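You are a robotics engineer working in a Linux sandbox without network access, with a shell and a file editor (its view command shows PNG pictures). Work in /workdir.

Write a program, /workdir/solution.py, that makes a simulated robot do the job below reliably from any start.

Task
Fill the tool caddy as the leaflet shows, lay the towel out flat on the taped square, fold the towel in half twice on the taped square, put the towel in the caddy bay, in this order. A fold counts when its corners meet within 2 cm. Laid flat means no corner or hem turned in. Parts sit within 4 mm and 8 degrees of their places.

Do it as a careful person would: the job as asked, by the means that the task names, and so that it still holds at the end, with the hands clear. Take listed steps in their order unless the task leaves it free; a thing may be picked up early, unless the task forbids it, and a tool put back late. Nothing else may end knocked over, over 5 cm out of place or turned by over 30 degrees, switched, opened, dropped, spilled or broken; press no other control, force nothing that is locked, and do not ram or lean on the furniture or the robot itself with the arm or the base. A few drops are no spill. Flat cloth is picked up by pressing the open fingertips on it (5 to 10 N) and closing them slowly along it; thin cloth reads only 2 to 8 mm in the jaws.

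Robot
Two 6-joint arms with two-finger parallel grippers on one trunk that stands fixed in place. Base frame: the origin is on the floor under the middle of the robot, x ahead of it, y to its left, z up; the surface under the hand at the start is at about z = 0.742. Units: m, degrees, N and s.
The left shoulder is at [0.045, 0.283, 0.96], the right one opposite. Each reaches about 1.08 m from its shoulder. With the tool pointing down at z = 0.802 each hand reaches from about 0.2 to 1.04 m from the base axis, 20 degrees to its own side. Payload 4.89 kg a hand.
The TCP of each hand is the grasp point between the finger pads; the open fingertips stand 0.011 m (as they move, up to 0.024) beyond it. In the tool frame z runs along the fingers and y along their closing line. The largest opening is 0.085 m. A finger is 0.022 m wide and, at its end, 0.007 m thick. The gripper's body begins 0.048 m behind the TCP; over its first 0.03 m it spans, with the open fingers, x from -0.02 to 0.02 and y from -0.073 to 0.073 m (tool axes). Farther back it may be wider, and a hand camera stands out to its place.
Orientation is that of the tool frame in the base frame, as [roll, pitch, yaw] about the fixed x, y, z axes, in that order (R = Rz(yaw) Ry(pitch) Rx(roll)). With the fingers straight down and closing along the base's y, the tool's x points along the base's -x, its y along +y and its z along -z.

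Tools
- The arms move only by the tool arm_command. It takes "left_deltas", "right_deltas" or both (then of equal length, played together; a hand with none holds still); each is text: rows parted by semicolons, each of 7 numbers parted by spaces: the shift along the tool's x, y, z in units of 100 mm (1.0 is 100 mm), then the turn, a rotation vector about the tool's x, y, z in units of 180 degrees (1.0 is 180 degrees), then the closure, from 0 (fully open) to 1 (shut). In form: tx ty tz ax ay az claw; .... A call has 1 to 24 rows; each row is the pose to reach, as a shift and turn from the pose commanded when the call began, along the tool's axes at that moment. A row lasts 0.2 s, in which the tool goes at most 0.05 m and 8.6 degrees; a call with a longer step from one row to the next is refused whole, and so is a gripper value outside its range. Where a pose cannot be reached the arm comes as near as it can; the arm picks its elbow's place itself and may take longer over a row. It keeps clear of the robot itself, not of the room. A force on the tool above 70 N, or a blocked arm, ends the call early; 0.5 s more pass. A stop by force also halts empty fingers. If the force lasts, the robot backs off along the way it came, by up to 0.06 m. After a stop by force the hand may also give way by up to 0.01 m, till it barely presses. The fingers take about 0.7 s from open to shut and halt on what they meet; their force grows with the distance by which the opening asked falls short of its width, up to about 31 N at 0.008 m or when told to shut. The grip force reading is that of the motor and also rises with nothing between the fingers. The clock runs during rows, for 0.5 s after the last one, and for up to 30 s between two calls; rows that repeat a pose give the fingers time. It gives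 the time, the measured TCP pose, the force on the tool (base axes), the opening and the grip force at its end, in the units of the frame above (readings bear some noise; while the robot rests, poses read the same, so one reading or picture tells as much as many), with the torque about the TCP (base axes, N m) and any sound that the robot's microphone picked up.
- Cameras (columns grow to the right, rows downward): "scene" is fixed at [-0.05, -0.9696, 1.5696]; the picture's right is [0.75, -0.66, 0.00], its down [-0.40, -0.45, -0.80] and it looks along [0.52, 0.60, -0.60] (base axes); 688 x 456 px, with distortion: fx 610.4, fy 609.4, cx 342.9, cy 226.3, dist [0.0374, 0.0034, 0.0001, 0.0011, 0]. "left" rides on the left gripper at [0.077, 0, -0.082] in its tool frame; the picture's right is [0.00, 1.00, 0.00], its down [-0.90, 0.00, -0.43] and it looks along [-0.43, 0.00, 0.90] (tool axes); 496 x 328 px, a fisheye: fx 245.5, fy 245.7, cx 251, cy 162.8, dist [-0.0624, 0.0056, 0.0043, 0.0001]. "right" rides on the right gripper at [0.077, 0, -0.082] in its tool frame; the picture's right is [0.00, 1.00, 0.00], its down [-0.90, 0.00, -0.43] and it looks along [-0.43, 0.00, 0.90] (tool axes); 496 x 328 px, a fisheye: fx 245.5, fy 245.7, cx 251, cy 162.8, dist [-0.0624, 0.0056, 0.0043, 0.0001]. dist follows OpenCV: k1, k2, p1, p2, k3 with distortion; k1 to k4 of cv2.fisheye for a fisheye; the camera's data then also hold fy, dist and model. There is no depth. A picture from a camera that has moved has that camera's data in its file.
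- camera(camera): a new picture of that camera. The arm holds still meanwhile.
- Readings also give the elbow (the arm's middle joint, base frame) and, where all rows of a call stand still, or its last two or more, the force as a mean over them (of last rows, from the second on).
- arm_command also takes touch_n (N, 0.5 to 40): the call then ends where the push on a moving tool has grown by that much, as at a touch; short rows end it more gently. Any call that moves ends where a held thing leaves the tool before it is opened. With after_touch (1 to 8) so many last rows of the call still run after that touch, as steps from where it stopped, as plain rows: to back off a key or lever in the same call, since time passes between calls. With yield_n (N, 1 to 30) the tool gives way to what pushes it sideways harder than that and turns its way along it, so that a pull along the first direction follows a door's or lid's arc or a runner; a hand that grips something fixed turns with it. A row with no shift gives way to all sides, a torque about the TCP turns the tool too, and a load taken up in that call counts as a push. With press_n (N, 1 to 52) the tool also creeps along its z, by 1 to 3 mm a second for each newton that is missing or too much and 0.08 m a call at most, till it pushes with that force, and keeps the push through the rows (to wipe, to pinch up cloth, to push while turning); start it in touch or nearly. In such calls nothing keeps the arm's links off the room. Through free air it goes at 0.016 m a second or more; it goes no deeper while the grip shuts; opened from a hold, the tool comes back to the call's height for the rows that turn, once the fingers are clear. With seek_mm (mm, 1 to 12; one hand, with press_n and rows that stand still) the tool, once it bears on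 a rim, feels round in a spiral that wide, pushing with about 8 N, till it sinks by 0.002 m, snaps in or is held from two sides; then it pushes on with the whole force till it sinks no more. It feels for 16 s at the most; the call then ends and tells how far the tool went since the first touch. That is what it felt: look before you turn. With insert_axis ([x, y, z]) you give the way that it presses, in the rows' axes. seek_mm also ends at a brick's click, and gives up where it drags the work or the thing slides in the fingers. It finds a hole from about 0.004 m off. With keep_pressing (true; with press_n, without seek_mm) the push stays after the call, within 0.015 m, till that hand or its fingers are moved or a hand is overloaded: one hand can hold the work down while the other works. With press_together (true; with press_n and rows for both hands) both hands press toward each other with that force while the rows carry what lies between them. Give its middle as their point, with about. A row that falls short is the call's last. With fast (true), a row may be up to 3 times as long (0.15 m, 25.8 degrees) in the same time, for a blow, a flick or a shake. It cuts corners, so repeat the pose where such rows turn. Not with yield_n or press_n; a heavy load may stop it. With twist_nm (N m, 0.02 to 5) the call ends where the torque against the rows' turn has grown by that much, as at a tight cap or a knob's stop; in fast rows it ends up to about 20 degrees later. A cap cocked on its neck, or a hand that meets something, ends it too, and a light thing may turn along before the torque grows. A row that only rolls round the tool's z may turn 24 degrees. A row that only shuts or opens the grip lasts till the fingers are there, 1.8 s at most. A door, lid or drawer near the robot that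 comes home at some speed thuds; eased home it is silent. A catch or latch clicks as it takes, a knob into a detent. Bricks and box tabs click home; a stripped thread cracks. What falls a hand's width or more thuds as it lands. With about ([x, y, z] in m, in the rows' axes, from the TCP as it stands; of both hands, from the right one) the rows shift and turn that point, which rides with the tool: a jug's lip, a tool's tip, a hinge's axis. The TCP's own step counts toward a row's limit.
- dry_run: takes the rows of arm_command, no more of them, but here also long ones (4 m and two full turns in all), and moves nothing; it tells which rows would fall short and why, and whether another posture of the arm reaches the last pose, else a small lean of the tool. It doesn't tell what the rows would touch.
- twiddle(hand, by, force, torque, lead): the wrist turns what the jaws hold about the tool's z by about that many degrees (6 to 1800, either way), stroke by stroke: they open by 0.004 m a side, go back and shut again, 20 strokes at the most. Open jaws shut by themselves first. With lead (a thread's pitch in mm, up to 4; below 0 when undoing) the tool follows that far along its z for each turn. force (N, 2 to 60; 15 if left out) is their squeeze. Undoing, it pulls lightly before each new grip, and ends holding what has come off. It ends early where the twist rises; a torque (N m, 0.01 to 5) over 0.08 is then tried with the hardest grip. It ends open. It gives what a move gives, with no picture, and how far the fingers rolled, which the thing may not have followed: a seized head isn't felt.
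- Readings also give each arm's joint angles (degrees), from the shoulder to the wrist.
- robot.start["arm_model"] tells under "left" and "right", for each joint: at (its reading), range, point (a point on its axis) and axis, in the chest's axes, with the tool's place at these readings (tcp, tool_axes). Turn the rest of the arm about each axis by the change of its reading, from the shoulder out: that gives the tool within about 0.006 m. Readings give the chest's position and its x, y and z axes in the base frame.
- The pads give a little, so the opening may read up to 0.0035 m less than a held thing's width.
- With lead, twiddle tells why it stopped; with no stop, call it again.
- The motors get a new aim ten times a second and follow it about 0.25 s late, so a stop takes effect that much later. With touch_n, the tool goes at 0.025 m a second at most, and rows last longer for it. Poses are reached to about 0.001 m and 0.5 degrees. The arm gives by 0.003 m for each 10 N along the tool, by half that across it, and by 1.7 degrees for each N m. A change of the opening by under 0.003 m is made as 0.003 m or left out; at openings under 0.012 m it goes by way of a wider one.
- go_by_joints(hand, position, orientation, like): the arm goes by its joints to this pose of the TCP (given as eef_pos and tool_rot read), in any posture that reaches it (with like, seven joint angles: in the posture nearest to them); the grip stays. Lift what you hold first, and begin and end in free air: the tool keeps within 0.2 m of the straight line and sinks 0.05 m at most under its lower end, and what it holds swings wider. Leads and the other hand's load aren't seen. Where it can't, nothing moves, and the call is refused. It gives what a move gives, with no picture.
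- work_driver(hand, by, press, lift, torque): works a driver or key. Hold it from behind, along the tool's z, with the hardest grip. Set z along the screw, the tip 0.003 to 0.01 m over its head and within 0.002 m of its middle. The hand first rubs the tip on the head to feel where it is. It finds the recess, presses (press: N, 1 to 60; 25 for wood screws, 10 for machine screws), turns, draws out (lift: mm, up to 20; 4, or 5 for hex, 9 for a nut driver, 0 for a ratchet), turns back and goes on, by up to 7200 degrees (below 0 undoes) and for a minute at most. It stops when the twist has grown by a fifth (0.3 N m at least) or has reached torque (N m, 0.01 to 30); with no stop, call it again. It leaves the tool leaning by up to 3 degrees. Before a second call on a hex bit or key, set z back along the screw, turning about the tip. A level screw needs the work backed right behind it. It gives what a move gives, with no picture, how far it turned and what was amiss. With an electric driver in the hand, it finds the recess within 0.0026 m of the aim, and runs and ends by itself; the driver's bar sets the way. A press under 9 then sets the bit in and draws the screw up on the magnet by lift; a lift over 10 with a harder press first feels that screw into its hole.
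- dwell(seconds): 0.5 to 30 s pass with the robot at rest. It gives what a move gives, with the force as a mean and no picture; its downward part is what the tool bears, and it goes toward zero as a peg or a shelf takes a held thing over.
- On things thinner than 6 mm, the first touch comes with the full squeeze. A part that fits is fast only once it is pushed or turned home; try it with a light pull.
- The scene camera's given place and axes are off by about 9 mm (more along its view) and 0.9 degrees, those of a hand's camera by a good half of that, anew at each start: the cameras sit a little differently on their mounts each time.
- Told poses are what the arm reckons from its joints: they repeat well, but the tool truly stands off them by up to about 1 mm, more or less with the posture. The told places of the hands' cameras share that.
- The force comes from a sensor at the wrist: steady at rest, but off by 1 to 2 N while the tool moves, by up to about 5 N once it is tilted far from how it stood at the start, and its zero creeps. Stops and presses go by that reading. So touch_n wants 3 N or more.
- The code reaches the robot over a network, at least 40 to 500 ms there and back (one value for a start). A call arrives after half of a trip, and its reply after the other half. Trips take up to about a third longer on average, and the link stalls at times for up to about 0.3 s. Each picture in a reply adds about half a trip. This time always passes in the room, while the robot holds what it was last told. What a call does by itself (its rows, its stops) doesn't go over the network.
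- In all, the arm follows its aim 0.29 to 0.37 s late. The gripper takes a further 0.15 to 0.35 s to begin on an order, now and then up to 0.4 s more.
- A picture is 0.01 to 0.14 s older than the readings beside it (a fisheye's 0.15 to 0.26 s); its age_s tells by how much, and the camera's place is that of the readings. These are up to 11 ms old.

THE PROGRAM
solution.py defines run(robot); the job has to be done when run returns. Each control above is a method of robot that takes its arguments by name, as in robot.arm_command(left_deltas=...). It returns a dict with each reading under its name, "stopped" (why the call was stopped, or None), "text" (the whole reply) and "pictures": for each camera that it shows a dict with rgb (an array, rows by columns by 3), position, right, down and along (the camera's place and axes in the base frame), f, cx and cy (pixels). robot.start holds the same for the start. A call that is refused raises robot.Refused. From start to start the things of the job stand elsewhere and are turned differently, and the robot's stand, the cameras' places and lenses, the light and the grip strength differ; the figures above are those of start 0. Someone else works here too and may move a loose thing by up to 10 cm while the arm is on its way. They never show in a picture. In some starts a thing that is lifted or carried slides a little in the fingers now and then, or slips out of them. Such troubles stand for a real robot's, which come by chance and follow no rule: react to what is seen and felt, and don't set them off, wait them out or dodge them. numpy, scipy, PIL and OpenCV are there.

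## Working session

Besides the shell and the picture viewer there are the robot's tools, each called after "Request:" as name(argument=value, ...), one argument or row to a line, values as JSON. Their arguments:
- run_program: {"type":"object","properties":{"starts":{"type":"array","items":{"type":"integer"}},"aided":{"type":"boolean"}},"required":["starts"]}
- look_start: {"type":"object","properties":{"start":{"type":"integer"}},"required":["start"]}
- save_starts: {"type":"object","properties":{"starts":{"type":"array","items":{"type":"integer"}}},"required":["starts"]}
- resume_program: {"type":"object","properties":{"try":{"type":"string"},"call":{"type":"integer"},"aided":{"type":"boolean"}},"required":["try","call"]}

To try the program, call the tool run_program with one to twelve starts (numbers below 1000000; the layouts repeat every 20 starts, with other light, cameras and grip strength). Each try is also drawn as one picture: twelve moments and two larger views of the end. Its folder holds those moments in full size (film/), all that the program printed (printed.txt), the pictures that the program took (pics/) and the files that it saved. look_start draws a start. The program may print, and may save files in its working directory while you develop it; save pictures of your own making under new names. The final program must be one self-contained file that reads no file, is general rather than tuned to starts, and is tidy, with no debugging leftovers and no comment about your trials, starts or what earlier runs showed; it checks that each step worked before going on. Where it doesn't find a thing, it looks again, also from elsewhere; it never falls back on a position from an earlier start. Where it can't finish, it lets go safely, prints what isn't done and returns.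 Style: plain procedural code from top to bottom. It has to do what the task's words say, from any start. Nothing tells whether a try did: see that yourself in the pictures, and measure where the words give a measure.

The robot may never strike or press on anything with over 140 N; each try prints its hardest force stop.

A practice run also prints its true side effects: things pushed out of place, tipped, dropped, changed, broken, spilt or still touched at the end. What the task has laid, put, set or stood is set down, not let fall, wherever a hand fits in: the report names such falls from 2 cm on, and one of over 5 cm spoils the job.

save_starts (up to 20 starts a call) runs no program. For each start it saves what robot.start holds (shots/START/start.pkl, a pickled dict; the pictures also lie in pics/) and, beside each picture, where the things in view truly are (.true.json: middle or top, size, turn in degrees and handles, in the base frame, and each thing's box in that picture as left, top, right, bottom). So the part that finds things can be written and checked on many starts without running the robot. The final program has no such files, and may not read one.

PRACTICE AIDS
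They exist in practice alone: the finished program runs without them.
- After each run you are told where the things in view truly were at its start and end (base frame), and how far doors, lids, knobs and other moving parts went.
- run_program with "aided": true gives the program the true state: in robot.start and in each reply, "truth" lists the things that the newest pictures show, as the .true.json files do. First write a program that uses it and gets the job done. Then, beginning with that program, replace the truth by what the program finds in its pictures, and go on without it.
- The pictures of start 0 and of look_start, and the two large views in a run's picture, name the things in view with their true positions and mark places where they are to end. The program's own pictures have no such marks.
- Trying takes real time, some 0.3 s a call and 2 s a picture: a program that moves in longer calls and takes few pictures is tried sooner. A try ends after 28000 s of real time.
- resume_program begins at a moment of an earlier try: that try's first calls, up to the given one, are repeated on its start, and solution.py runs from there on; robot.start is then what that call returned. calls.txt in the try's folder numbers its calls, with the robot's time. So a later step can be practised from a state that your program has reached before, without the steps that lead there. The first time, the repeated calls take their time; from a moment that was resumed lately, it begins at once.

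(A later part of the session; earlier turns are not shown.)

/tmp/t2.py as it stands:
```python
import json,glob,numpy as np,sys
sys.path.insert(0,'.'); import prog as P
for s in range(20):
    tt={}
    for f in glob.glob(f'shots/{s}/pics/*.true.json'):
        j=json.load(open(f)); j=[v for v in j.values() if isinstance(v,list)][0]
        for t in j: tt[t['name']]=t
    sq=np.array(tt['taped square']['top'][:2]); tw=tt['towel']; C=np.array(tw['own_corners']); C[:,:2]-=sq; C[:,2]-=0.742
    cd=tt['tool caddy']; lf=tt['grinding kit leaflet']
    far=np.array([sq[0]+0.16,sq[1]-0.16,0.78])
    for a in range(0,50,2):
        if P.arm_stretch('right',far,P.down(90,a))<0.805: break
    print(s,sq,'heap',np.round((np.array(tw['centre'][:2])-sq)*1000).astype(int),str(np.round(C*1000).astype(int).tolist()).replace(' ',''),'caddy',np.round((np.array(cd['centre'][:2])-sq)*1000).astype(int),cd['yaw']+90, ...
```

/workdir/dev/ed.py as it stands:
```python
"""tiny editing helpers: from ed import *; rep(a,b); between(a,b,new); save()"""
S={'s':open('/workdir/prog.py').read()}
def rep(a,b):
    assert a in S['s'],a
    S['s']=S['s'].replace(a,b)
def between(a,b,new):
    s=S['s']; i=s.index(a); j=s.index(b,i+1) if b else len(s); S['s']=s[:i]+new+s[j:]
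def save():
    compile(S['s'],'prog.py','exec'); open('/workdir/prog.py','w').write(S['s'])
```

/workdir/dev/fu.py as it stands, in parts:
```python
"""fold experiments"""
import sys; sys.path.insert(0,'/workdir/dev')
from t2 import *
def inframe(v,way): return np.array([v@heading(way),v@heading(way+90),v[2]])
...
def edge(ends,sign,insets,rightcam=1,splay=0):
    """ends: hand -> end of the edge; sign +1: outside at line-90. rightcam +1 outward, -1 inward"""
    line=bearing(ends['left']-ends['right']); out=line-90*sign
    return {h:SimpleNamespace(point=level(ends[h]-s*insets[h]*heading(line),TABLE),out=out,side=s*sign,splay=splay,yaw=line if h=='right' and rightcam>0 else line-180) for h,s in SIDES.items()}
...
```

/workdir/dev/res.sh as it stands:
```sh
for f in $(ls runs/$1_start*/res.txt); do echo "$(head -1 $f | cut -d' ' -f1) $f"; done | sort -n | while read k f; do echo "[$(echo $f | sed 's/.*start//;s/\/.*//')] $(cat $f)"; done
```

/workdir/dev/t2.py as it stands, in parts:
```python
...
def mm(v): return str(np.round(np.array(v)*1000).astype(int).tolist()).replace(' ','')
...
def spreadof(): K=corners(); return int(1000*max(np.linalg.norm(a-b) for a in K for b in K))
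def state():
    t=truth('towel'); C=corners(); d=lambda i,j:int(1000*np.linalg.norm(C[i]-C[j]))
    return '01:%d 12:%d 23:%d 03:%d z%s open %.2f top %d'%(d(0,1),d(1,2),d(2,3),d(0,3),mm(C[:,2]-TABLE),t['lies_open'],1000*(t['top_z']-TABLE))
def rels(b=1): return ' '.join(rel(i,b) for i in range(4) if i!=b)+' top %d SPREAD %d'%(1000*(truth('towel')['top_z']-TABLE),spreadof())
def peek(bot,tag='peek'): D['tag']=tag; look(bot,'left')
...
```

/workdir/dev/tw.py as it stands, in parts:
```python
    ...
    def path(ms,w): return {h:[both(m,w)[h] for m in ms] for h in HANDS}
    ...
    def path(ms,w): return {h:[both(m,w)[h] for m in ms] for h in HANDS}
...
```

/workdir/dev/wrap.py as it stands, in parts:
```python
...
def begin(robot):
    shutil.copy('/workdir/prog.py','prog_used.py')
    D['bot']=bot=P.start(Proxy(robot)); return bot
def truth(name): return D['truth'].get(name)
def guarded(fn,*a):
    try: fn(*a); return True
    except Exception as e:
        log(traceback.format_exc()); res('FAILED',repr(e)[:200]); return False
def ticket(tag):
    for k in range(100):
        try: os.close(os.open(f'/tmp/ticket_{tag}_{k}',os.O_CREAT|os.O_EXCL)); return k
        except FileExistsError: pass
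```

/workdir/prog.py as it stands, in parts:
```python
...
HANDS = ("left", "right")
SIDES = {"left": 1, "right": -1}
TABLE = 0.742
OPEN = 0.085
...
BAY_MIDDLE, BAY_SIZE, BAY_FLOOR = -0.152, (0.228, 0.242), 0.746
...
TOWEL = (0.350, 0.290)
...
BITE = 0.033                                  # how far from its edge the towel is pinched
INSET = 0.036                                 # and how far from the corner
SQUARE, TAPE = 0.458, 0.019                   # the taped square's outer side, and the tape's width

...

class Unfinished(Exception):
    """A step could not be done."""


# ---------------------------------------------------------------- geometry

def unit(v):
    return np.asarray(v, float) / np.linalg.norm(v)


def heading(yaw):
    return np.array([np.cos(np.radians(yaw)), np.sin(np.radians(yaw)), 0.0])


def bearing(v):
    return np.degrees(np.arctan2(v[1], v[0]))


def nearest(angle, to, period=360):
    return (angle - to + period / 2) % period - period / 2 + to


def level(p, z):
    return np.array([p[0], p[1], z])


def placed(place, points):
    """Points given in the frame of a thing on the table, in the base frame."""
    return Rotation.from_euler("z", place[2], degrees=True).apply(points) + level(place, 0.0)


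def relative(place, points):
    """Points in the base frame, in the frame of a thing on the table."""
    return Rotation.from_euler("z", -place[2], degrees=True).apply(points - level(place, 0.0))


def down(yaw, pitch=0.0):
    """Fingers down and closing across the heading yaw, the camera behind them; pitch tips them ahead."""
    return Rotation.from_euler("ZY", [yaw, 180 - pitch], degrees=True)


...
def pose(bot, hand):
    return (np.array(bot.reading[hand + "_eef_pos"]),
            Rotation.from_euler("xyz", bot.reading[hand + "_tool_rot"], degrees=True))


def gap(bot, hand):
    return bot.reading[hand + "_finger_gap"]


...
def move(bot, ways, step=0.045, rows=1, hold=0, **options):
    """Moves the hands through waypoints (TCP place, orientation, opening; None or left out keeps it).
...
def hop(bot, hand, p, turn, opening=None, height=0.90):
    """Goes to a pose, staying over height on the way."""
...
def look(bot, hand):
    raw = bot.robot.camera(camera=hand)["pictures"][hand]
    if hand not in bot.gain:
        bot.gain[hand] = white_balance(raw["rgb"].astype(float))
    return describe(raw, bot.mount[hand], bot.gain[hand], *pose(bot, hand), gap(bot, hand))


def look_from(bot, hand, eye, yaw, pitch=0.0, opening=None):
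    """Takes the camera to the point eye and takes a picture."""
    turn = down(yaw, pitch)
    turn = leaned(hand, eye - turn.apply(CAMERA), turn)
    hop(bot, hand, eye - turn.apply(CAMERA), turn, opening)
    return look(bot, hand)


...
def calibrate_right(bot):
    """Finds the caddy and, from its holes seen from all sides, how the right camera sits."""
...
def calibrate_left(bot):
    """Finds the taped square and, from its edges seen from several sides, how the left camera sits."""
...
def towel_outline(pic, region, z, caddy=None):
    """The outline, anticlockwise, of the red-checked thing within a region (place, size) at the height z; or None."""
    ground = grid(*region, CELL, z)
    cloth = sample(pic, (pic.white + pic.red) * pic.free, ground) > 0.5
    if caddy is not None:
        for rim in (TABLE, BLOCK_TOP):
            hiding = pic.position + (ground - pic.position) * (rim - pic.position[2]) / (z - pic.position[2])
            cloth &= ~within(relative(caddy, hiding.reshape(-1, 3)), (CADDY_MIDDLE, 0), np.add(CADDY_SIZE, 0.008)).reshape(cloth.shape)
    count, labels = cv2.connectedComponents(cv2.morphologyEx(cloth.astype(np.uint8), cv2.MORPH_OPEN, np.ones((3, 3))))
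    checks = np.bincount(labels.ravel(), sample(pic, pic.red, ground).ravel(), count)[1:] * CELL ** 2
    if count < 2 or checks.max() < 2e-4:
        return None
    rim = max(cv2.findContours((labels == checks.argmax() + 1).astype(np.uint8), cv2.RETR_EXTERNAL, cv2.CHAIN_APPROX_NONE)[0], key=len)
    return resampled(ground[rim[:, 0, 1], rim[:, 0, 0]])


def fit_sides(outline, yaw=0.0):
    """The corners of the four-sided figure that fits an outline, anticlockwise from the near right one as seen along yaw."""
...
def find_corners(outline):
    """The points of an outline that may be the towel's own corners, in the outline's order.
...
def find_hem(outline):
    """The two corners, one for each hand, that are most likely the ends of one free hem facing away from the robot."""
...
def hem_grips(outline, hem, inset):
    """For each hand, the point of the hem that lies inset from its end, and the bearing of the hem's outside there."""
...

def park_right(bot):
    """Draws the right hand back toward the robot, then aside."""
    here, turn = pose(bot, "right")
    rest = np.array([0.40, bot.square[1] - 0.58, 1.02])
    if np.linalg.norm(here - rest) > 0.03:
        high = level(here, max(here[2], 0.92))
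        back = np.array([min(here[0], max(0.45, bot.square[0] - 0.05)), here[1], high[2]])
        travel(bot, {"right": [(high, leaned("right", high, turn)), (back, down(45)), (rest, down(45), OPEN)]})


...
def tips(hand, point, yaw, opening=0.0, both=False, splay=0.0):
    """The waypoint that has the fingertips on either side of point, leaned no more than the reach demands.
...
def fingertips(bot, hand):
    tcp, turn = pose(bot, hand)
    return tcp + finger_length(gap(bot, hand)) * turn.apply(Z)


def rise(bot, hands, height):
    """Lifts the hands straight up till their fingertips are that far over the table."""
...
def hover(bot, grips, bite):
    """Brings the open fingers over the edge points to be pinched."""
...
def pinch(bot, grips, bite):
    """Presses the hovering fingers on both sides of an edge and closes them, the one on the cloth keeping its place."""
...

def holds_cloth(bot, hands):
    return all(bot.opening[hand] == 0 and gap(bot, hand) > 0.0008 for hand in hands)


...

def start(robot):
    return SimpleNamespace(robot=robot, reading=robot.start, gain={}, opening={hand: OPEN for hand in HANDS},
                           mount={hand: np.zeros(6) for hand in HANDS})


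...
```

```bash
cd /workdir
cat > /tmp/e1.py <<'E'
import sys; sys.path.insert(0,'/workdir/dev')
from ed import *
rep("checks.max() < 2e-4","checks.max() < 2e-5")
rep('''class Unfinished(Exception):
    """A step could not be done."""
''','''class Unfinished(Exception):
    """A step could not be done."""


class Spoiled(Exception):
    """The towel is not as the step needs it, and has to be looked at afresh."""
''')
rep('''def park_right(bot):''','''def sight_corner(bot, hand, expected, inward):
    """The place of the towel's corner that lies on the table near expected, as a hand's camera sees it; or None."""
    outline = towel_outline(look(bot, hand), ((*expected[:2], 0), (0.5, 0.5)), TABLE + 0.002)
    corners = [corner for corner in ([] if outline is None else find_corners(outline))
               if abs(nearest(corner.inward - inward, 0)) < 25 and np.linalg.norm(corner.tip - expected) < 0.06]
    return level(max(corners, key=lambda corner: corner.score).tip, TABLE) if corners else None


def park_right(bot):''')
between('def holds_cloth','def start(robot)','''def carry(bot, ways, **how):
    """A move with the towel in the hands, which has to keep it there."""
    move(bot, ways, **how)
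    if bot.reading["stopped"] and "touch_n" not in how or min(gap(bot, hand) for hand in ways) < 0.0007:
        raise Spoiled("the towel slipped from the fingers")


def edge_grips(ends, facing, insets, splay=0):
    """Grips for both hands on the edge between ends; facing is 1 where it faces away from the robot, else -1."""
    line = bearing(ends["left"] - ends["right"])
    return {hand: SimpleNamespace(point=level(ends[hand] - side * insets[hand] * heading(line), TABLE), out=line - 90 * facing,
                                  side=side * facing, yaw=line - 90 - 90 * side, splay=splay) for hand, side in SIDES.items()}


def held_width(bot):
    return np.linalg.norm(fingertips(bot, "left") - fingertips(bot, "right"))


def hold_poses(grips, stations):
    """Waypoints for the hands that hold one edge. A station is (its middle, the bearing of its outside, their distance)."""
    return {hand: [tips(hand, middle + grip.side * width / 2 * heading(out + 90), grip.yaw + out - grip.out, splay=grip.splay)
                   for middle, out, width in stations] for hand, grip in grips.items()}


def let_go_of_edge(bot, grips, pull):
    """Opens the hands with a last pull, so that the pinched edge springs open and sinks down without a pleat."""
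    move(bot, {hand: [(pose(bot, hand)[0] + pull, None, 0.05)] for hand in grips}, hold=3)
    rise(bot, grips, 0.07)


# ---------------------------------------------------------------- the towel's steps

def spread(bot, outline, hem, middle):
    """Lifts the towel by one hem, pulls that taut and lays the towel out around middle."""
    grips = {hand: SimpleNamespace(point=point, out=out, yaw=out - 90 * SIDES[hand], side=SIDES[hand], splay=0)
             for hand, (point, out) in hem_grips(outline, hem, INSET).items()}
    hover(bot, grips, BITE)
    pinch(bot, grips, BITE)
    rise(bot, HANDS, 0.07)
    high = np.array([max(middle[0] - 0.20, 0.30), middle[1], TABLE + 0.36])
    end = level(middle + (TOWEL[0] / 2 - 0.052) * X, TABLE + 0.025)
    carry(bot, hold_poses(grips, [(high, 0, hem.length - 2 * INSET - 0.025)]), step=0.04, hold=1)
    carry(bot, hold_poses(grips, [(high, 0, TOWEL[0] - 2 * INSET)]), step=0.002, touch_n=3)
    width = held_width(bot) - 0.005
    way = high + 0.03 * X - 0.06 * Z, end - 0.07 * X + 0.035 * Z, end
    carry(bot, hold_poses(grips, [(point, 0, width) for point in way]), step=0.03)
    let_go_of_edge(bot, grips, 0.025 * X)


def sight_free_hem(bot, middle, out):
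    """The middle of the hem that lies on the table ahead of the hands, and the bearing of its outside."""
    half = {hand: side * TOWEL[1] / 2 * heading(out + 90) for hand, side in SIDES.items()}
    ends = {hand: sight_corner(bot, hand, middle + half[hand], out - 135 * side) for hand, side in SIDES.items()}
    if ends["left"] is None or ends["right"] is None:
        return next((ends[hand] - half[hand] for hand in HANDS if ends[hand] is not None), middle), out
    return (ends["left"] + ends["right"]) / 2, bearing(ends["left"] - ends["right"]) - 90


def fold_first(bot, corners, middle):
    """Lifts the flat towel by its far hem, lays its lower half down backward and brings the hem onto the free one."""
    grips = edge_grips({"left": corners[2], "right": corners[1]}, 1, dict.fromkeys(HANDS, INSET))
    hover(bot, grips, BITE)
    pinch(bot, grips, BITE)
    width, held = held_width(bot) + 0.002, level(fingertips(bot, "left") + fingertips(bot, "right"), 2 * TABLE) / 2
    first, out, hang = grips["left"].out, SPINE - 90, TOWEL[0] - 0.025
    hem = middle + TOWEL[0] / 4 * heading(out)

    def station(point, out, ahead, height):
        return point + ahead * heading(out) + height * Z, out, width

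    carry(bot, hold_poses(grips, [station(held, first, -0.01, 0.07), station(held, first, -0.35 * hang, 0.85 * hang),
                                  station(hem, (first + out) / 2, -0.03, hang + 0.04), station(hem, out, 0.02, hang + 0.04)]),
          step=0.035, hold=3)
    carry(bot, hold_poses(grips, [station(hem, out, 0.005, hang + 0.005), station(hem, out, -0.225, 0.14)]), step=0.025, hold=2)
    hem, out = sight_free_hem(bot, hem, out)
    carry(bot, hold_poses(grips, [station(hem, out, *step) for step in ((-0.15, 0.125), (-0.10, 0.09), (-0.075, 0.05))]),
          step=0.02, hold=2)
    hem, out = sight_free_hem(bot, hem, out)
    carry(bot, hold_poses(grips, [station(hem, out + LAND[1], -LAND[0], 0.025)]), step=0.015)
    let_go_of_edge(bot, grips, 0.025 * heading(out))


def fold_second(bot, corners):
    """Turns the near end of the once folded towel over onto its far end."""
    grips = edge_grips({"left": corners[3], "right": corners[0]}, -1, END_INSETS, SPLAY)
    hover(bot, grips, END_BITE)
    pinch(bot, grips, END_BITE)
    ahead = unit(corners[1] - corners[0])
    aside = {hand: (fingertips(bot, hand) - corners[0]) @ np.cross(Z, ahead) * np.cross(Z, ahead) for hand in HANDS}

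    def arc(target, angles):
        radius = np.linalg.norm(target - corners[0]) / 2 - FLAP
        spots = [target - (FLAP + radius * (1 + np.cos(a))) * ahead + max(0.9 * radius * np.sin(a), DROP) * Z for a in np.radians(angles)]
        return {hand: [tips(hand, spot + aside[hand], grip.yaw, splay=SPLAY) for spot in spots] for hand, grip in grips.items()}

    carry(bot, arc(corners[1], range(20, 141, 20)), step=0.025, hold=2)
    seen = sight_corner(bot, "right", corners[1], bearing(ahead) + 135)
    carry(bot, arc(corners[1] if seen is None else seen, (160, 180)), step=0.015)
    move(bot, {hand: [(None, None, 0.04)] for hand in HANDS}, hold=3)
    sweep(bot, ahead)
    rise(bot, HANDS, 0.07)


def sweep(bot, ahead):
    move(bot, {hand: [(pose(bot, hand)[0] + 0.04 * ahead,)] for hand in HANDS}, step=0.01)


def stow(bot, grips, length, bite):
    """Lifts the folded towel by an edge and lays it into the bay."""
    hover(bot, grips, bite)
    pinch(bot, grips, bite)
    tip = sum(fingertips(bot, hand) for hand in grips) / len(grips)
    width = held_width(bot) if len(grips) > 1 else 0.0
    first, hang = next(iter(grips.values())).out, length - bite
    out, bay = nearest(bot.caddy[2], first - 30, 90), placed(bot.caddy, [BAY_MIDDLE, 0, BAY_FLOOR])
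    bay = bay + ASIDE * heading(out + 90)
    foot = bay - (length / 2 + 0.012) * heading(out)
    carry(bot, hold_poses(grips, [(tip + 0.05 * Z - 0.01 * heading(first), first, width),
                                  (tip + hang * (Z - 0.6 * heading(first)), first, width),
                                  (tip + (hang + 0.07) * Z - 0.6 * hang * heading(first), first, width),
                                  (foot + (hang + 0.07) * Z, out, width)]), step=0.025, hold=3)
    end = bay + (length / 2 - bite - 0.015) * heading(out) + 0.025 * Z
    carry(bot, hold_poses(grips, [(foot + (hang + 0.01) * Z, out, width),
                                  (foot + hang * (0.55 * heading(out) + 0.75 * Z), out, width), (end, out, width)]), step=0.015)
    let_go_of_edge(bot, grips, 0.02 * heading(out))


''')
rep('''SQUARE, TAPE =''','''SPINE = 30                                    # the bearing of the first fold
LAND = (0.042, 3.0)
END_INSETS, END_BITE, SPLAY = {"left": 0.040, "right": 0.048}, 0.032, 14
FLAP, DROP, ASIDE = 0.040, 0.016, 0.0
SQUARE, TAPE =''')
save()
E
python3 /tmp/e1.py
cat > solution.py <<'E'
import sys; sys.path.insert(0,'/workdir/dev')
from fu import *
def job(bot):
    k=ticket('q'); ins,bite=(((0.040,0.048),0.032),((0.045,0.038),0.030),((0.035,0.055),0.035))[k%3]; cv=k%4
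    P.END_INSETS=dict(zip(HANDS,ins)); P.END_BITE=bite; res(k,ins,bite,'carry',cv)
    hop(bot,'left',np.array([0.45,0.45,1.05]),down(0)); calibrate_right(bot)
    hop(bot,'right',np.array([0.40,-0.40,1.05]),down(45))
    calibrate_left(bot); sq=level(bot.square,TABLE); mid=sq+[0.0,0.03,0]
    o=seen(bot,'heap',sq-[0.07,0.06,0],0.35); hem=find_hem(o)
    P.spread(bot,o,hem,mid)
    o=seen(bot,'flat',mid,0.45); res('lay',state())
    if truth('towel')['lies_open']<0.93: return
    c=np.array([np.clip(0.58,sq[0]-0.03,sq[0]+0.035),np.clip(0.15,sq[1]-0.04,sq[1]),TABLE])
    orig=P.sight_corner; errs=[]
    def spy(bot,hand,exp,inw):
        p=orig(bot,hand,exp,inw); errs.append('-' if p is None else mm(min(corners()-p,key=np.linalg.norm)[:2])); return p
    P.sight_corner=spy
    op=P.pinch; gaps=[]
    def spyp(*a): g=op(*a); gaps.append(mm(np.array(list(g.values()))*10)); return g
    P.pinch=spyp
    fold_first(bot,fit_sides(o,0),c)
    o=seen(bot,'once',c,0.35); K=corners(); res('  ONCE',mm(inframe(K[2]-K[1],-60)),mm(inframe(K[3]-K[0],-60)),'z',mm(K[:,2]-TABLE),gaps[-1],'sight',*errs)
    if max(np.linalg.norm(K[1]-K[2]),np.linalg.norm(K[0]-K[3]))>0.03: return
    def stack(tag,way):
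        K=corners(); res('  %-6s'%tag,*[mm(inframe(K[i]-level(K[1],TABLE),way)) for i in (2,3,0)],'S',spreadof(),'top',int(1000*(truth('towel')['top_z']-TABLE)))
    sw=P.sweep
    def spys(bot,a): peek(bot,'opened'); stack('opened',30); sw(bot,a)
    P.sweep=spys
    fold_second(bot,fit_sides(o,30))
    o=seen(bot,'twice',c+0.07*heading(30),0.3); stack('TWICE',30); res('  ',gaps[-1],errs[-1])
    if spreadof()>35: return
    Q=fit_sides(o,30)
    if cv==2: G=edge_grips({'left':Q[2],'right':Q[1]},1,P.END_INSETS,14); L,b=0.15,0.036
    elif cv==3: G={'left':SimpleNamespace(point=Q[1]+0.055*unit(Q[0]-Q[1]),out=bearing(Q[1]-Q[0])-90,side=0,splay=0,yaw=bearing(Q[1]-Q[0])-180)}; L,b=0.18,0.045
    else: G={'left':SimpleNamespace(point=Q[1]+(0.05,0.06)[cv]*unit(Q[2]-Q[1]),out=bearing(Q[2]-Q[1])-90,side=0,splay=0,yaw=bearing(Q[2]-Q[1])-180)}; L,b=0.15,(0.036,0.055)[cv]; P.ASIDE=-0.02
    stow(bot,G,L,b)
    park_right(bot); bay=placed(bot.caddy,[BAY_MIDDLE,0,TABLE]); D['tag']='bay'; look_from(bot,'left',bay+0.3*Z,0,-12,OPEN)
    stack('BAY',nearest(bot.caddy[2],0,90)+(30 if 0 else 0)); res('  ',gaps[-1],'centre',mm(relative(bot.caddy,np.array(truth('towel')['centre']))-[BAY_MIDDLE,0,TABLE]))
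def run(robot):
    guarded(job,begin(robot))
E
python3 -c "import solution"
```

```text
(no output)
```

Request:
run_program(
  starts=[240,241,242,243,244,245,249,250,252,253,255,257],
  aided=true,
)

```text
start 240: the program ran to its end; ended at 95 s after 55 calls; force stops 0; side effects: none; picture: runs/041_start240/film.png
truly, at the start (base frame, m): tool caddy middle [0.571, -0.225, 0.756], turned -93.0 degrees; agate mortar middle [0.483, -0.424, 0.761], turned -94.0 degrees; brass sieve middle [0.556, -0.428, 0.76], turned -94.0 degrees; agate pestle middle [0.613, -0.432, 0.783], turned -94.0 degrees; powder brush middle [0.664, -0.436, 0.797], turned -94.0 degrees; micro spatula middle [0.715, -0.439, 0.802], turned -94.0 degrees; towel middle [0.616, 0.095, 0.76], its own corners [[0.59, 0.02, 0.743], [0.549, 0.111, 0.743], [0.603, 0.226, 0.743], [0.725, 0.074, 0.743]], 30% lying open; taped square top [0.65, 0.16, 0.742], turned -90.0 degrees; caddy bay top [0.534, -0.223, 0.746], turned -93.0 degrees; white drying tray middle [0.595, -0.431, 0.754], turned -94.0 degrees; grinding kit leaflet middle [0.891, -0.361, 0.875], turned -95.0 degrees
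truly, at the end (base frame, m): tool caddy middle [0.571, -0.225, 0.756], turned -93.0 degrees; agate mortar middle [0.483, -0.424, 0.761], turned -94.0 degrees; brass sieve middle [0.556, -0.428, 0.76], turned -94.0 degrees; agate pestle middle [0.613, -0.432, 0.783], turned -94.0 degrees; powder brush middle [0.664, -0.436, 0.797], turned -94.0 degrees; micro spatula middle [0.715, -0.439, 0.802], turned -94.0 degrees; towel middle [0.645, 0.191, 0.746], its own corners [[0.469, 0.05, 0.743], [0.495, 0.284, 0.743], [0.809, 0.32, 0.743], [0.818, 0.061, 0.744]], 86% lying open; taped square top [0.65, 0.16, 0.742], turned -90.0 degrees; caddy bay top [0.534, -0.223, 0.746], turned -93.0 degrees; white drying tray middle [0.595, -0.431, 0.754], turned -94.0 degrees

start 241: the program ran to its end; ended at 201 s after 100 calls; force stops 0; side effects: none; picture: runs/041_start241/film.png
truly, at the start (base frame, m): tool caddy middle [0.624, -0.077, 0.756], turned -93.0 degrees; agate mortar middle [0.478, -0.285, 0.761], turned -90.0 degrees; brass sieve middle [0.551, -0.285, 0.76], turned -90.0 degrees; agate pestle middle [0.609, -0.286, 0.783], turned -90.0 degrees; powder brush middle [0.66, -0.286, 0.797], turned -90.0 degrees; micro spatula middle [0.711, -0.286, 0.802], turned -90.0 degrees; towel middle [0.535, 0.241, 0.759], its own corners [[0.491, 0.153, 0.743], [0.51, 0.293, 0.751], [0.5, 0.406, 0.743], [0.678, 0.207, 0.743]], 36% lying open; taped square top [0.65, 0.31, 0.742], turned -90.0 degrees; caddy bay top [0.588, -0.075, 0.746], turned -93.0 degrees; white drying tray middle [0.591, -0.286, 0.754], turned -90.0 degrees; grinding kit leaflet middle [0.919, -0.188, 0.875], turned -88.0 degrees
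truly, at the end (base frame, m): tool caddy middle [0.624, -0.077, 0.756], turned -93.0 degrees; agate mortar middle [0.478, -0.285, 0.761], turned -90.0 degrees; brass sieve middle [0.551, -0.285, 0.76], turned -90.0 degrees; agate pestle middle [0.609, -0.286, 0.783], turned -90.0 degrees; powder brush middle [0.66, -0.286, 0.797], turned -90.0 degrees; micro spatula middle [0.711, -0.286, 0.802], turned -90.0 degrees; towel middle [0.647, 0.285, 0.747], its own corners [[0.691, 0.22, 0.75], [0.745, 0.243, 0.743], [0.742, 0.243, 0.745], [0.688, 0.231, 0.766]], 24% lying open; taped square top [0.65, 0.31, 0.742], turned -90.0 degrees; caddy bay top [0.588, -0.075, 0.746], turned -93.0 degrees; white drying tray middle [0.591, -0.286, 0.754], turned -90.0 degrees

start 242: the program ran to its end; ended at 50 s after 31 calls; force stops 0; side effects: none; picture: runs/041_start242/film.png
truly, at the start (base frame, m): tool caddy middle [0.447, -0.068, 0.756], turned -161.0 degrees; agate mortar middle [0.327, -0.325, 0.761], turned -90.0 degrees; brass sieve middle [0.4, -0.325, 0.76], turned -90.0 degrees; agate pestle middle [0.458, -0.325, 0.783], turned -90.0 degrees; powder brush middle [0.509, -0.325, 0.797], turned -90.0 degrees; micro spatula middle [0.56, -0.325, 0.802], turned -90.0 degrees; towel middle [0.4, 0.183, 0.759], its own corners [[0.331, 0.112, 0.743], [0.33, 0.197, 0.762], [0.423, 0.341, 0.743], [0.489, 0.111, 0.764]], 33% lying open; taped square top [0.5, 0.26, 0.742], turned -90.0 degrees; caddy bay top [0.435, -0.034, 0.746], turned -161.0 degrees; grinding kit leaflet middle [0.755, -0.2, 0.875], turned -98.0 degrees; white drying tray middle [0.44, -0.325, 0.754], turned -90.0 degrees
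truly, at the end (base frame, m): tool caddy middle [0.447, -0.068, 0.756], turned -161.0 degrees; agate mortar middle [0.327, -0.325, 0.761], turned -90.0 degrees; brass sieve middle [0.4, -0.325, 0.76], turned -90.0 degrees; agate pestle middle [0.458, -0.325, 0.783], turned -90.0 degrees; powder brush middle [0.509, -0.325, 0.797], turned -90.0 degrees; micro spatula middle [0.56, -0.325, 0.802], turned -90.0 degrees; towel middle [0.4, 0.183, 0.759], its own corners [[0.331, 0.112, 0.743], [0.33, 0.197, 0.762], [0.423, 0.341, 0.743], [0.489, 0.111, 0.764]], 33% lying open; taped square top [0.5, 0.26, 0.742], turned -90.0 degrees; caddy bay top [0.435, -0.034, 0.746], turned -161.0 degrees

start 243: the program ran to its end; ended at 148 s after 82 calls; force stops 0; side effects: none; picture: runs/041_start243/film.png
truly, at the start (base frame, m): tool caddy middle [0.522, -0.098, 0.756], turned 178.0 degrees; agate mortar middle [0.377, -0.325, 0.761], turned -90.0 degrees; brass sieve middle [0.45, -0.325, 0.76], turned -90.0 degrees; agate pestle middle [0.508, -0.325, 0.783], turned -90.0 degrees; powder brush middle [0.559, -0.325, 0.797], turned -90.0 degrees; micro spatula middle [0.61, -0.325, 0.802], turned -90.0 degrees; towel middle [0.438, 0.155, 0.758], its own corners [[0.396, 0.101, 0.743], [0.373, 0.196, 0.757], [0.438, 0.306, 0.743], [0.537, 0.076, 0.743]], 32% lying open; taped square top [0.55, 0.26, 0.742], turned -90.0 degrees; caddy bay top [0.524, -0.062, 0.746], turned 178.0 degrees; white drying tray middle [0.49, -0.325, 0.754], turned -90.0 degrees; grinding kit leaflet middle [0.825, -0.132, 0.875], turned -96.0 degrees
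truly, at the end (base frame, m): tool caddy middle [0.522, -0.098, 0.756], turned 178.0 degrees; agate mortar middle [0.377, -0.325, 0.761], turned -90.0 degrees; brass sieve middle [0.45, -0.325, 0.76], turned -90.0 degrees; agate pestle middle [0.508, -0.325, 0.783], turned -90.0 degrees; powder brush middle [0.559, -0.325, 0.797], turned -90.0 degrees; micro spatula middle [0.61, -0.325, 0.802], turned -90.0 degrees; towel middle [0.567, 0.205, 0.746], its own corners [[0.494, 0.059, 0.743], [0.702, 0.256, 0.743], [0.72, 0.217, 0.744], [0.482, 0.067, 0.745]], 47% lying open; taped square top [0.55, 0.26, 0.742], turned -90.0 degrees; caddy bay top [0.524, -0.062, 0.746], turned 178.0 degrees; white drying tray middle [0.49, -0.325, 0.754], turned -90.0 degrees; grinding kit leaflet middle [0.825, -0.132, 0.875], turned -96.0 degrees

start 244: the program ran to its end; ended at 174 s after 99 calls; force stops 0; side effects: none; picture: runs/041_start244/film.png
truly, at the start (base frame, m): tool caddy middle [0.491, -0.206, 0.756], turned -103.0 degrees; agate mortar middle [0.377, -0.425, 0.761], turned -90.0 degrees; brass sieve middle [0.45, -0.425, 0.76], turned -90.0 degrees; agate pestle middle [0.508, -0.425, 0.783], turned -90.0 degrees; powder brush middle [0.559, -0.425, 0.797], turned -90.0 degrees; micro spatula middle [0.61, -0.425, 0.802], turned -90.0 degrees; towel middle [0.442, 0.036, 0.759], its own corners [[0.397, -0.03, 0.743], [0.421, 0.098, 0.753], [0.436, 0.19, 0.743], [0.553, -0.023, 0.743]], 32% lying open; taped square top [0.55, 0.16, 0.742], turned -90.0 degrees; caddy bay top [0.455, -0.198, 0.746], turned -103.0 degrees; grinding kit leaflet middle [0.807, -0.232, 0.875], turned -91.0 degrees; white drying tray middle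 [0.49, -0.425, 0.754], turned -90.0 degrees
truly, at the end (base frame, m): tool caddy middle [0.491, -0.206, 0.756], turned -103.0 degrees; agate mortar middle [0.377, -0.425, 0.761], turned -90.0 degrees; brass sieve middle [0.45, -0.425, 0.76], turned -90.0 degrees; agate pestle middle [0.508, -0.425, 0.783], turned -90.0 degrees; powder brush middle [0.559, -0.425, 0.797], turned -90.0 degrees; micro spatula middle [0.61, -0.425, 0.802], turned -90.0 degrees; towel middle [0.616, 0.184, 0.748], its own corners [[0.709, 0.167, 0.755], [0.706, 0.148, 0.743], [0.715, 0.154, 0.749], [0.715, 0.185, 0.757]], 26% lying open; taped square top [0.55, 0.16, 0.742], turned -90.0 degrees; caddy bay top [0.455, -0.198, 0.746], turned -103.0 degrees; white drying tray middle [0.49, -0.425, 0.754], turned -90.0 degrees; grinding kit leaflet middle [0.807, -0.232, 0.875], turned -91.0 degrees

start 245: the program ran to its end; ended at 225 s after 118 calls; force stops 0; side effects: none; picture: runs/041_start245/film.png
truly, at the start (base frame, m): tool caddy middle [0.594, -0.176, 0.756], turned -94.0 degrees; agate mortar middle [0.485, -0.382, 0.761], turned -92.0 degrees; brass sieve middle [0.558, -0.384, 0.76], turned -92.0 degrees; agate pestle middle [0.616, -0.386, 0.783], turned -92.0 degrees; powder brush middle [0.667, -0.387, 0.797], turned -92.0 degrees; micro spatula middle [0.718, -0.389, 0.802], turned -92.0 degrees; towel middle [0.582, 0.112, 0.759], its own corners [[0.569, 0.025, 0.743], [0.506, 0.139, 0.769], [0.523, 0.265, 0.743], [0.676, 0.093, 0.743]], 33% lying open; taped square top [0.65, 0.21, 0.742], turned -90.0 degrees; caddy bay top [0.557, -0.173, 0.746], turned -94.0 degrees; white drying tray middle [0.598, -0.385, 0.754],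 turned -92.0 degrees; grinding kit leaflet middle [0.917, -0.289, 0.875], turned -76.0 degrees
truly, at the end (base frame, m): tool caddy middle [0.594, -0.176, 0.756], turned -94.0 degrees; agate mortar middle [0.485, -0.382, 0.761], turned -92.0 degrees; brass sieve middle [0.558, -0.384, 0.76], turned -92.0 degrees; agate pestle middle [0.616, -0.386, 0.783], turned -92.0 degrees; powder brush middle [0.667, -0.387, 0.797], turned -92.0 degrees; micro spatula middle [0.718, -0.389, 0.802], turned -92.0 degrees; towel middle [0.535, -0.162, 0.755], its own corners [[0.598, -0.248, 0.758], [0.597, -0.246, 0.747], [0.599, -0.247, 0.748], [0.605, -0.236, 0.747]], 25% lying open; taped square top [0.65, 0.21, 0.742], turned -90.0 degrees; caddy bay top [0.557, -0.173, 0.746], turned -94.0 degrees; white drying tray middle [0.598, -0.385, 0.754], turned -92.0 degrees; grinding kit leaflet middle [0.917, -0.289, 0.875], turned -76.0 degrees

start 249: the program ran to its end; ended at 205 s after 119 calls; force stops 0; side effects: none; picture: runs/041_start249/film.png
truly, at the start (base frame, m): tool caddy middle [0.519, -0.186, 0.756], turned -90.0 degrees; agate mortar middle [0.377, -0.375, 0.761], turned -90.0 degrees; brass sieve middle [0.45, -0.375, 0.76], turned -90.0 degrees; agate pestle middle [0.508, -0.375, 0.783], turned -90.0 degrees; powder brush middle [0.559, -0.375, 0.797], turned -90.0 degrees; micro spatula middle [0.61, -0.375, 0.802], turned -90.0 degrees; towel middle [0.508, 0.109, 0.759], its own corners [[0.457, 0.019, 0.743], [0.424, 0.132, 0.746], [0.51, 0.277, 0.743], [0.615, 0.04, 0.743]], 35% lying open; taped square top [0.55, 0.21, 0.742], turned -90.0 degrees; caddy bay top [0.482, -0.186, 0.746], turned -90.0 degrees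; grinding kit leaflet middle [0.831, -0.22, 0.875], turned -77.0 degrees; white drying tray middle [0.49, -0.375, 0.754], turned -90.0 degrees
truly, at the end (base frame, m): tool caddy middle [0.519, -0.186, 0.756], turned -90.0 degrees; agate mortar middle [0.377, -0.375, 0.761], turned -90.0 degrees; brass sieve middle [0.45, -0.375, 0.76], turned -90.0 degrees; agate pestle middle [0.508, -0.375, 0.783], turned -90.0 degrees; powder brush middle [0.559, -0.375, 0.797], turned -90.0 degrees; micro spatula middle [0.61, -0.375, 0.802], turned -90.0 degrees; towel middle [0.469, -0.184, 0.755], its own corners [[0.532, -0.261, 0.75], [0.534, -0.256, 0.747], [0.538, -0.26, 0.747], [0.543, -0.259, 0.756]], 24% lying open; taped square top [0.55, 0.21, 0.742], turned -90.0 degrees; caddy bay top [0.482, -0.186, 0.746], turned -90.0 degrees; white drying tray middle [0.49, -0.375, 0.754], turned -90.0 degrees; grinding kit leaflet middle [0.831, -0.22, 0.875], turned -77.0 degrees

start 250: the program ran to its end; ended at 188 s after 102 calls; force stops 0; side effects: none; picture: runs/041_start250/film.png
truly, at the start (base frame, m): tool caddy middle [0.629, -0.278, 0.756], turned -94.0 degrees; agate mortar middle [0.527, -0.475, 0.761], turned -90.0 degrees; brass sieve middle [0.6, -0.475, 0.76], turned -90.0 degrees; agate pestle middle [0.658, -0.475, 0.783], turned -90.0 degrees; powder brush middle [0.709, -0.475, 0.797], turned -90.0 degrees; micro spatula middle [0.76, -0.475, 0.802], turned -90.0 degrees; towel middle [0.677, 0.07, 0.758], its own corners [[0.62, 0.022, 0.743], [0.6, 0.106, 0.754], [0.714, 0.229, 0.743], [0.776, -0.017, 0.743]], 36% lying open; taped square top [0.7, 0.11, 0.742], turned -90.0 degrees; caddy bay top [0.593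, -0.275, 0.746], turned -94.0 degrees; white drying tray middle [0.64, -0.475, 0.754], turned -90.0 degrees
truly, at the end (base frame, m): tool caddy middle [0.629, -0.278, 0.756], turned -94.0 degrees; agate mortar middle [0.527, -0.475, 0.761], turned -90.0 degrees; brass sieve middle [0.6, -0.475, 0.76], turned -90.0 degrees; agate pestle middle [0.658, -0.475, 0.783], turned -90.0 degrees; powder brush middle [0.709, -0.475, 0.797], turned -90.0 degrees; micro spatula middle [0.76, -0.475, 0.802], turned -90.0 degrees; towel middle [0.716, 0.13, 0.749], its own corners [[0.668, 0.103, 0.754], [0.801, 0.112, 0.743], [0.811, 0.112, 0.752], [0.818, 0.12, 0.763]], 24% lying open; taped square top [0.7, 0.11, 0.742], turned -90.0 degrees; caddy bay top [0.593, -0.275, 0.746], turned -94.0 degrees; white drying tray middle [0.64, -0.475, 0.754], turned -90.0 degrees

start 252: the program ran to its end; ended at 224 s after 117 calls; force stops 0; side effects: none; picture: runs/041_start252/film.png
truly, at the start (base frame, m): tool caddy middle [0.461, -0.128, 0.756], turned -94.0 degrees; agate mortar middle [0.338, -0.327, 0.761], turned -89.0 degrees; brass sieve middle [0.411, -0.326, 0.76], turned -89.0 degrees; agate pestle middle [0.469, -0.325, 0.783], turned -89.0 degrees; powder brush middle [0.52, -0.324, 0.797], turned -89.0 degrees; micro spatula middle [0.571, -0.323, 0.802], turned -89.0 degrees; towel middle [0.404, 0.161, 0.759], its own corners [[0.346, 0.117, 0.743], [0.35, 0.208, 0.75], [0.454, 0.306, 0.744], [0.504, 0.074, 0.743]], 33% lying open; taped square top [0.5, 0.26, 0.742], turned -90.0 degrees; caddy bay top [0.424, -0.126, 0.746], turned -94.0 degrees; grinding kit leaflet middle [0.765, -0.224, 0.875], turned -93.0 degrees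; white drying tray middle [0.451, -0.325, 0.754], turned -89.0 degrees
truly, at the end (base frame, m): tool caddy middle [0.461, -0.128, 0.756], turned -94.0 degrees; agate mortar middle [0.338, -0.327, 0.761], turned -89.0 degrees; brass sieve middle [0.411, -0.326, 0.76], turned -89.0 degrees; agate pestle middle [0.469, -0.325, 0.783], turned -89.0 degrees; powder brush middle [0.52, -0.324, 0.797], turned -89.0 degrees; micro spatula middle [0.571, -0.323, 0.802], turned -89.0 degrees; towel middle [0.41, -0.109, 0.755], its own corners [[0.463, -0.207, 0.766], [0.392, -0.07, 0.749], [0.483, -0.2, 0.753], [0.484, -0.193, 0.75]], 26% lying open; taped square top [0.5, 0.26, 0.742], turned -90.0 degrees; caddy bay top [0.424, -0.126, 0.746], turned -94.0 degrees; white drying tray middle [0.451, -0.325, 0.754], turned -89.0 degrees; grinding kit leaflet middle [0.765, -0.224, 0.875], turned -93.0 degrees

start 253: the program ran to its end; ended at 246 s after 118 calls; force stops 0; side effects: none; picture: runs/041_start253/film.png
truly, at the start (base frame, m): tool caddy middle [0.474, -0.273, 0.756], turned -83.0 degrees; agate mortar middle [0.377, -0.475, 0.761], turned -90.0 degrees; brass sieve middle [0.45, -0.475, 0.76], turned -90.0 degrees; agate pestle middle [0.508, -0.475, 0.783], turned -90.0 degrees; powder brush middle [0.559, -0.475, 0.797], turned -90.0 degrees; micro spatula middle [0.61, -0.475, 0.802], turned -90.0 degrees; towel middle [0.453, 0.022, 0.758], its own corners [[0.393, -0.031, 0.743], [0.412, 0.093, 0.767], [0.476, 0.177, 0.743], [0.557, -0.067, 0.743]], 34% lying open; taped square top [0.55, 0.11, 0.742], turned -90.0 degrees; caddy bay top [0.438, -0.277, 0.746], turned -83.0 degrees; grinding kit leaflet middle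 [0.802, -0.348, 0.875], turned -94.0 degrees; white drying tray middle [0.49, -0.475, 0.754], turned -90.0 degrees
truly, at the end (base frame, m): tool caddy middle [0.474, -0.273, 0.756], turned -83.0 degrees; agate mortar middle [0.377, -0.475, 0.761], turned -90.0 degrees; brass sieve middle [0.45, -0.475, 0.76], turned -90.0 degrees; agate pestle middle [0.508, -0.475, 0.783], turned -90.0 degrees; powder brush middle [0.559, -0.475, 0.797], turned -90.0 degrees; micro spatula middle [0.61, -0.475, 0.802], turned -90.0 degrees; towel middle [0.421, -0.276, 0.757], its own corners [[0.504, -0.357, 0.755], [0.406, -0.224, 0.747], [0.47, -0.255, 0.761], [0.513, -0.341, 0.761]], 25% lying open; taped square top [0.55, 0.11, 0.742], turned -90.0 degrees; caddy bay top [0.438, -0.277, 0.746], turned -83.0 degrees; white drying tray middle [0.49, -0.475, 0.754], turned -90.0 degrees; grinding kit leaflet middle [0.802, -0.348, 0.875], turned -94.0 degrees

start 255: the program ran to its end; ended at 189 s after 101 calls; force stops 0; side effects: none; picture: runs/041_start255/film.png
truly, at the start (base frame, m): tool caddy middle [0.485, -0.073, 0.756], turned -90.0 degrees; agate mortar middle [0.38, -0.28, 0.761], turned -85.0 degrees; brass sieve middle [0.452, -0.273, 0.76], turned -85.0 degrees; agate pestle middle [0.51, -0.268, 0.783], turned -85.0 degrees; powder brush middle [0.561, -0.263, 0.797], turned -85.0 degrees; micro spatula middle [0.612, -0.259, 0.802], turned -85.0 degrees; towel middle [0.524, 0.289, 0.759], its own corners [[0.472, 0.219, 0.743], [0.515, 0.357, 0.744], [0.541, 0.442, 0.743], [0.606, 0.214, 0.743]], 30% lying open; taped square top [0.55, 0.31, 0.742], turned -90.0 degrees; caddy bay top [0.448, -0.073, 0.746],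 turned -90.0 degrees; grinding kit leaflet middle [0.797, -0.072, 0.875], turned -83.0 degrees; white drying tray middle [0.492, -0.269, 0.754], turned -85.0 degrees
truly, at the end (base frame, m): tool caddy middle [0.485, -0.073, 0.756], turned -90.0 degrees; agate mortar middle [0.38, -0.28, 0.761], turned -85.0 degrees; brass sieve middle [0.452, -0.273, 0.76], turned -85.0 degrees; agate pestle middle [0.51, -0.268, 0.783], turned -85.0 degrees; powder brush middle [0.561, -0.263, 0.797], turned -85.0 degrees; micro spatula middle [0.612, -0.259, 0.802], turned -85.0 degrees; towel middle [0.629, 0.294, 0.747], its own corners [[0.717, 0.256, 0.765], [0.73, 0.253, 0.743], [0.727, 0.251, 0.744], [0.739, 0.283, 0.747]], 27% lying open; taped square top [0.55, 0.31, 0.742], turned -90.0 degrees; caddy bay top [0.448, -0.073, 0.746], turned -90.0 degrees; white drying tray middle [0.492, -0.269, 0.754], turned -85.0 degrees; grinding kit leaflet middle [0.797, -0.072, 0.875], turned -83.0 degrees

start 257: the program ran to its end; ended at 178 s after 105 calls; force stops 0; side effects: none; picture: runs/041_start257/film.png
truly, at the start (base frame, m): tool caddy middle [0.656, -0.13, 0.756], turned -86.0 degrees; agate mortar middle [0.527, -0.325, 0.761], turned -90.0 degrees; brass sieve middle [0.6, -0.325, 0.76], turned -90.0 degrees; agate pestle middle [0.658, -0.325, 0.783], turned -90.0 degrees; powder brush middle [0.709, -0.325, 0.797], turned -90.0 degrees; micro spatula middle [0.76, -0.325, 0.802], turned -90.0 degrees; towel middle [0.584, 0.196, 0.758], its own corners [[0.53, 0.137, 0.743], [0.538, 0.246, 0.762], [0.601, 0.358, 0.743], [0.66, 0.127, 0.743]], 32% lying open; taped square top [0.7, 0.26, 0.742], turned -90.0 degrees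; caddy bay top [0.62, -0.132, 0.746], turned -86.0 degrees; white drying tray middle [0.64, -0.325, 0.754], turned -90.0 degrees
truly, at the end (base frame, m): tool caddy middle [0.656, -0.13, 0.756], turned -86.0 degrees; agate mortar middle [0.527, -0.325, 0.761], turned -90.0 degrees; brass sieve middle [0.6, -0.325, 0.76], turned -90.0 degrees; agate pestle middle [0.658, -0.325, 0.783], turned -90.0 degrees; powder brush middle [0.709, -0.325, 0.797], turned -90.0 degrees; micro spatula middle [0.76, -0.325, 0.802], turned -90.0 degrees; towel middle [0.695, 0.237, 0.747], its own corners [[0.738, 0.172, 0.751], [0.795, 0.197, 0.743], [0.792, 0.196, 0.745], [0.737, 0.183, 0.764]], 24% lying open; taped square top [0.7, 0.26, 0.742], turned -90.0 degrees; caddy bay top [0.62, -0.132, 0.746], turned -86.0 degrees; white drying tray middle [0.64, -0.325, 0.754], turned -90.0 degrees
```

```bash
cd /workdir; bash dev/res.sh 041 | cut -c1-170; python3 dev/show2.py 0.16 5 320 '041*:twice:-1'
```

```text
[243] 0 (0.04, 0.048) 0.032 carry 0
lay 01:280 12:353 23:296 03:351 z[1,1,1,2] open 0.97 top 12
  ONCE [43,-4,1] [-13,-6,2] z [1,1,2,3] [29,29] sight [-14,26] [-1,-3] [-18,26] [0,-4]
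[249] 1 (0.045, 0.038) 0.03 carry 1
lay 01:289 12:349 23:293 03:351 z[1,1,1,1] open 0.98 top 10
  ONCE [-7,-2,2] [-13,-2,3] z [1,1,3,4] [37,44] sight [1,-3] [0,-1] [2,0] [1,-2]
  opened [1,2,2] [-33,13,46] [-28,16,32] S 57 top 46
  TWICE  [1,2,2] [5,11,15] [-8,13,8] S 18 top 25
   [44,37] [3,-1]
  BAY    [4,-4,5] [9,-3,14] [-2,-5,8] S 13 top 46
   [65] centre [-14,-1,13]
[244] 2 (0.035, 0.055) 0.035 carry 2
lay 01:288 12:349 23:289 03:351 z[1,1,3,1] open 0.98 top 11
  ONCE [16,-1,13] [-19,-2,2] z [1,1,14,3] [55,28] sight [-20,23] [0,-1] [-9,12] [-2,-1]
  opened [10,0,8] [-23,22,42] [-14,14,36] S 52 top 42
  TWICE  [11,1,7] [26,28,15] [12,15,13] S 40 top 26
   [64,48] [-10,-4]
[240] 3 (0.04, 0.048) 0.032 carry 3
lay 01:235 12:316 23:259 03:349 z[1,1,1,2] open 0.86 top 29
[250] 4 (0.045, 0.038) 0.03 carry 0
lay 01:287 12:349 23:292 03:347 z[1,3,1,3] open 0.98 top 10
  ONCE [11,4,18] [13,-7,8] z [2,1,19,10] [43,32] sight [-26,18] [-8,12] [-17,11] [-10,12]
  opened [8,-4,9] [-2,12,44] [-119,60,12] S 142 top 44
  TWICE  [9,-5,10] [19,-2,21] [-120,59,12] S 151 top 42
   [52,40] -
[257] 5 (0.035, 0.055) 0.035 carry 1
lay 01:289 12:347 23:293 03:347 z[1,1,2,2] open 0.98 top 14
  ONCE [-2,-6,2] [-17,0,2] z [1,1,3,3] [25,25] sight [0,-2] [0,0] [1,-3] [-1,0]
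  opened [-3,1,3] [-66,12,19] [-69,3,8] S 69 top 29
  TWICE  [-3,1,3] [-57,17,22] [-62,7,9] S 63 top 26
   [67,48] [1,-2]
[253] 6 (0.04, 0.048) 0.032 carry 2
lay 01:287 12:351 23:293 03:350 z[1,1,1,2] open 0.98 top 10
  ONCE [12,1,11] [-19,-4,1] z [1,1,12,2] [27,27] sight [-17,20] [-3,0] [-10,12] [-1,-1]
  opened [11,3,4] [-17,1,44] [-22,-9,41] S 50 top 44
  TWICE  [11,3,3] [24,2,20] [22,-8,15] S 30 top 25
   [36,36] -
  BAY    [60,-39,19] [91,-130,19] [80,-144,13] S 165 top 36
   [40,40] centre [-16,5,15]
[255] 7 (0.045, 0.038) 0.03 carry 3
lay 01:288 12:348 23:292 03:348 z[1,1,1,2] open 0.98 top 10
  ONCE [-1,-4,2] [-16,-1,3] z [1,1,3,4] [32,40] sight [-1,-3] [-2,0] [-1,0] [-1,0]
  opened [-4,0,2] [-27,24,45] [-29,6,21] S 56 top 45
  TWICE  [-4,0,2] [23,21,5] [-10,9,23] S 39 top 24
   [32,32] -
[241] 8 (0.035, 0.055) 0.035 carry 0
lay 01:290 12:349 23:295 03:352 z[3,1,1,1] open 0.98 top 10
  ONCE [-4,-7,2] [-14,-1,2] z [1,1,3,3] [34,30] sight [3,1] [0,-1] [2,0] [-1,-1]
  opened [-4,1,3] [-63,10,18] [-65,1,7] S 66 top 32
  TWICE  [-3,2,3] [-55,18,24] [-58,7,8] S 62 top 28
   [42,49] [0,-1]
[245] 9 (0.04, 0.048) 0.032 carry 1
lay 01:291 12:351 23:291 03:345 z[1,1,1,2] open 0.98 top 10
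  ONCE [-5,-5,2] [-16,-2,3] z [1,1,3,4] [27,44] sight [-10,12] [1,-2] [1,-1] [0,-1]
  opened [-4,0,3] [-22,13,36] [-19,-2,32] S 43 top 36
  TWICE  [-3,1,3] [4,14,13] [-6,-1,12] S 18 top 25
   [48,88] -
  BAY    [2,-1,6] [7,11,5] [1,-2,16] S 17 top 36
   [72] centre [-23,8,13]
[252] 10 (0.045, 0.038) 0.03 carry 2
lay 01:289 12:350 23:293 03:351 z[1,6,2,2] open 0.98 top 10
  ONCE [7,11,8] [-21,-3,2] z [1,1,9,3] [29,29] sight - [2,0] [-15,-2] [1,-1]
  opened [14,-12,4] [-3,10,38] [-48,-16,14] S 62 top 38
  TWICE  [13,-13,1] [22,2,2] [-1,-10,25] S 34 top 25
   [44,31] -
  BAY    [101,-123,11] [101,-116,8] [81,-131,24] S 158 top 34
   [44,36] centre [-15,14,13]
[242] 11 (0.035, 0.055) 0.035 carry 3
FAILED Unfinished('an arm was stopped on its way')
```

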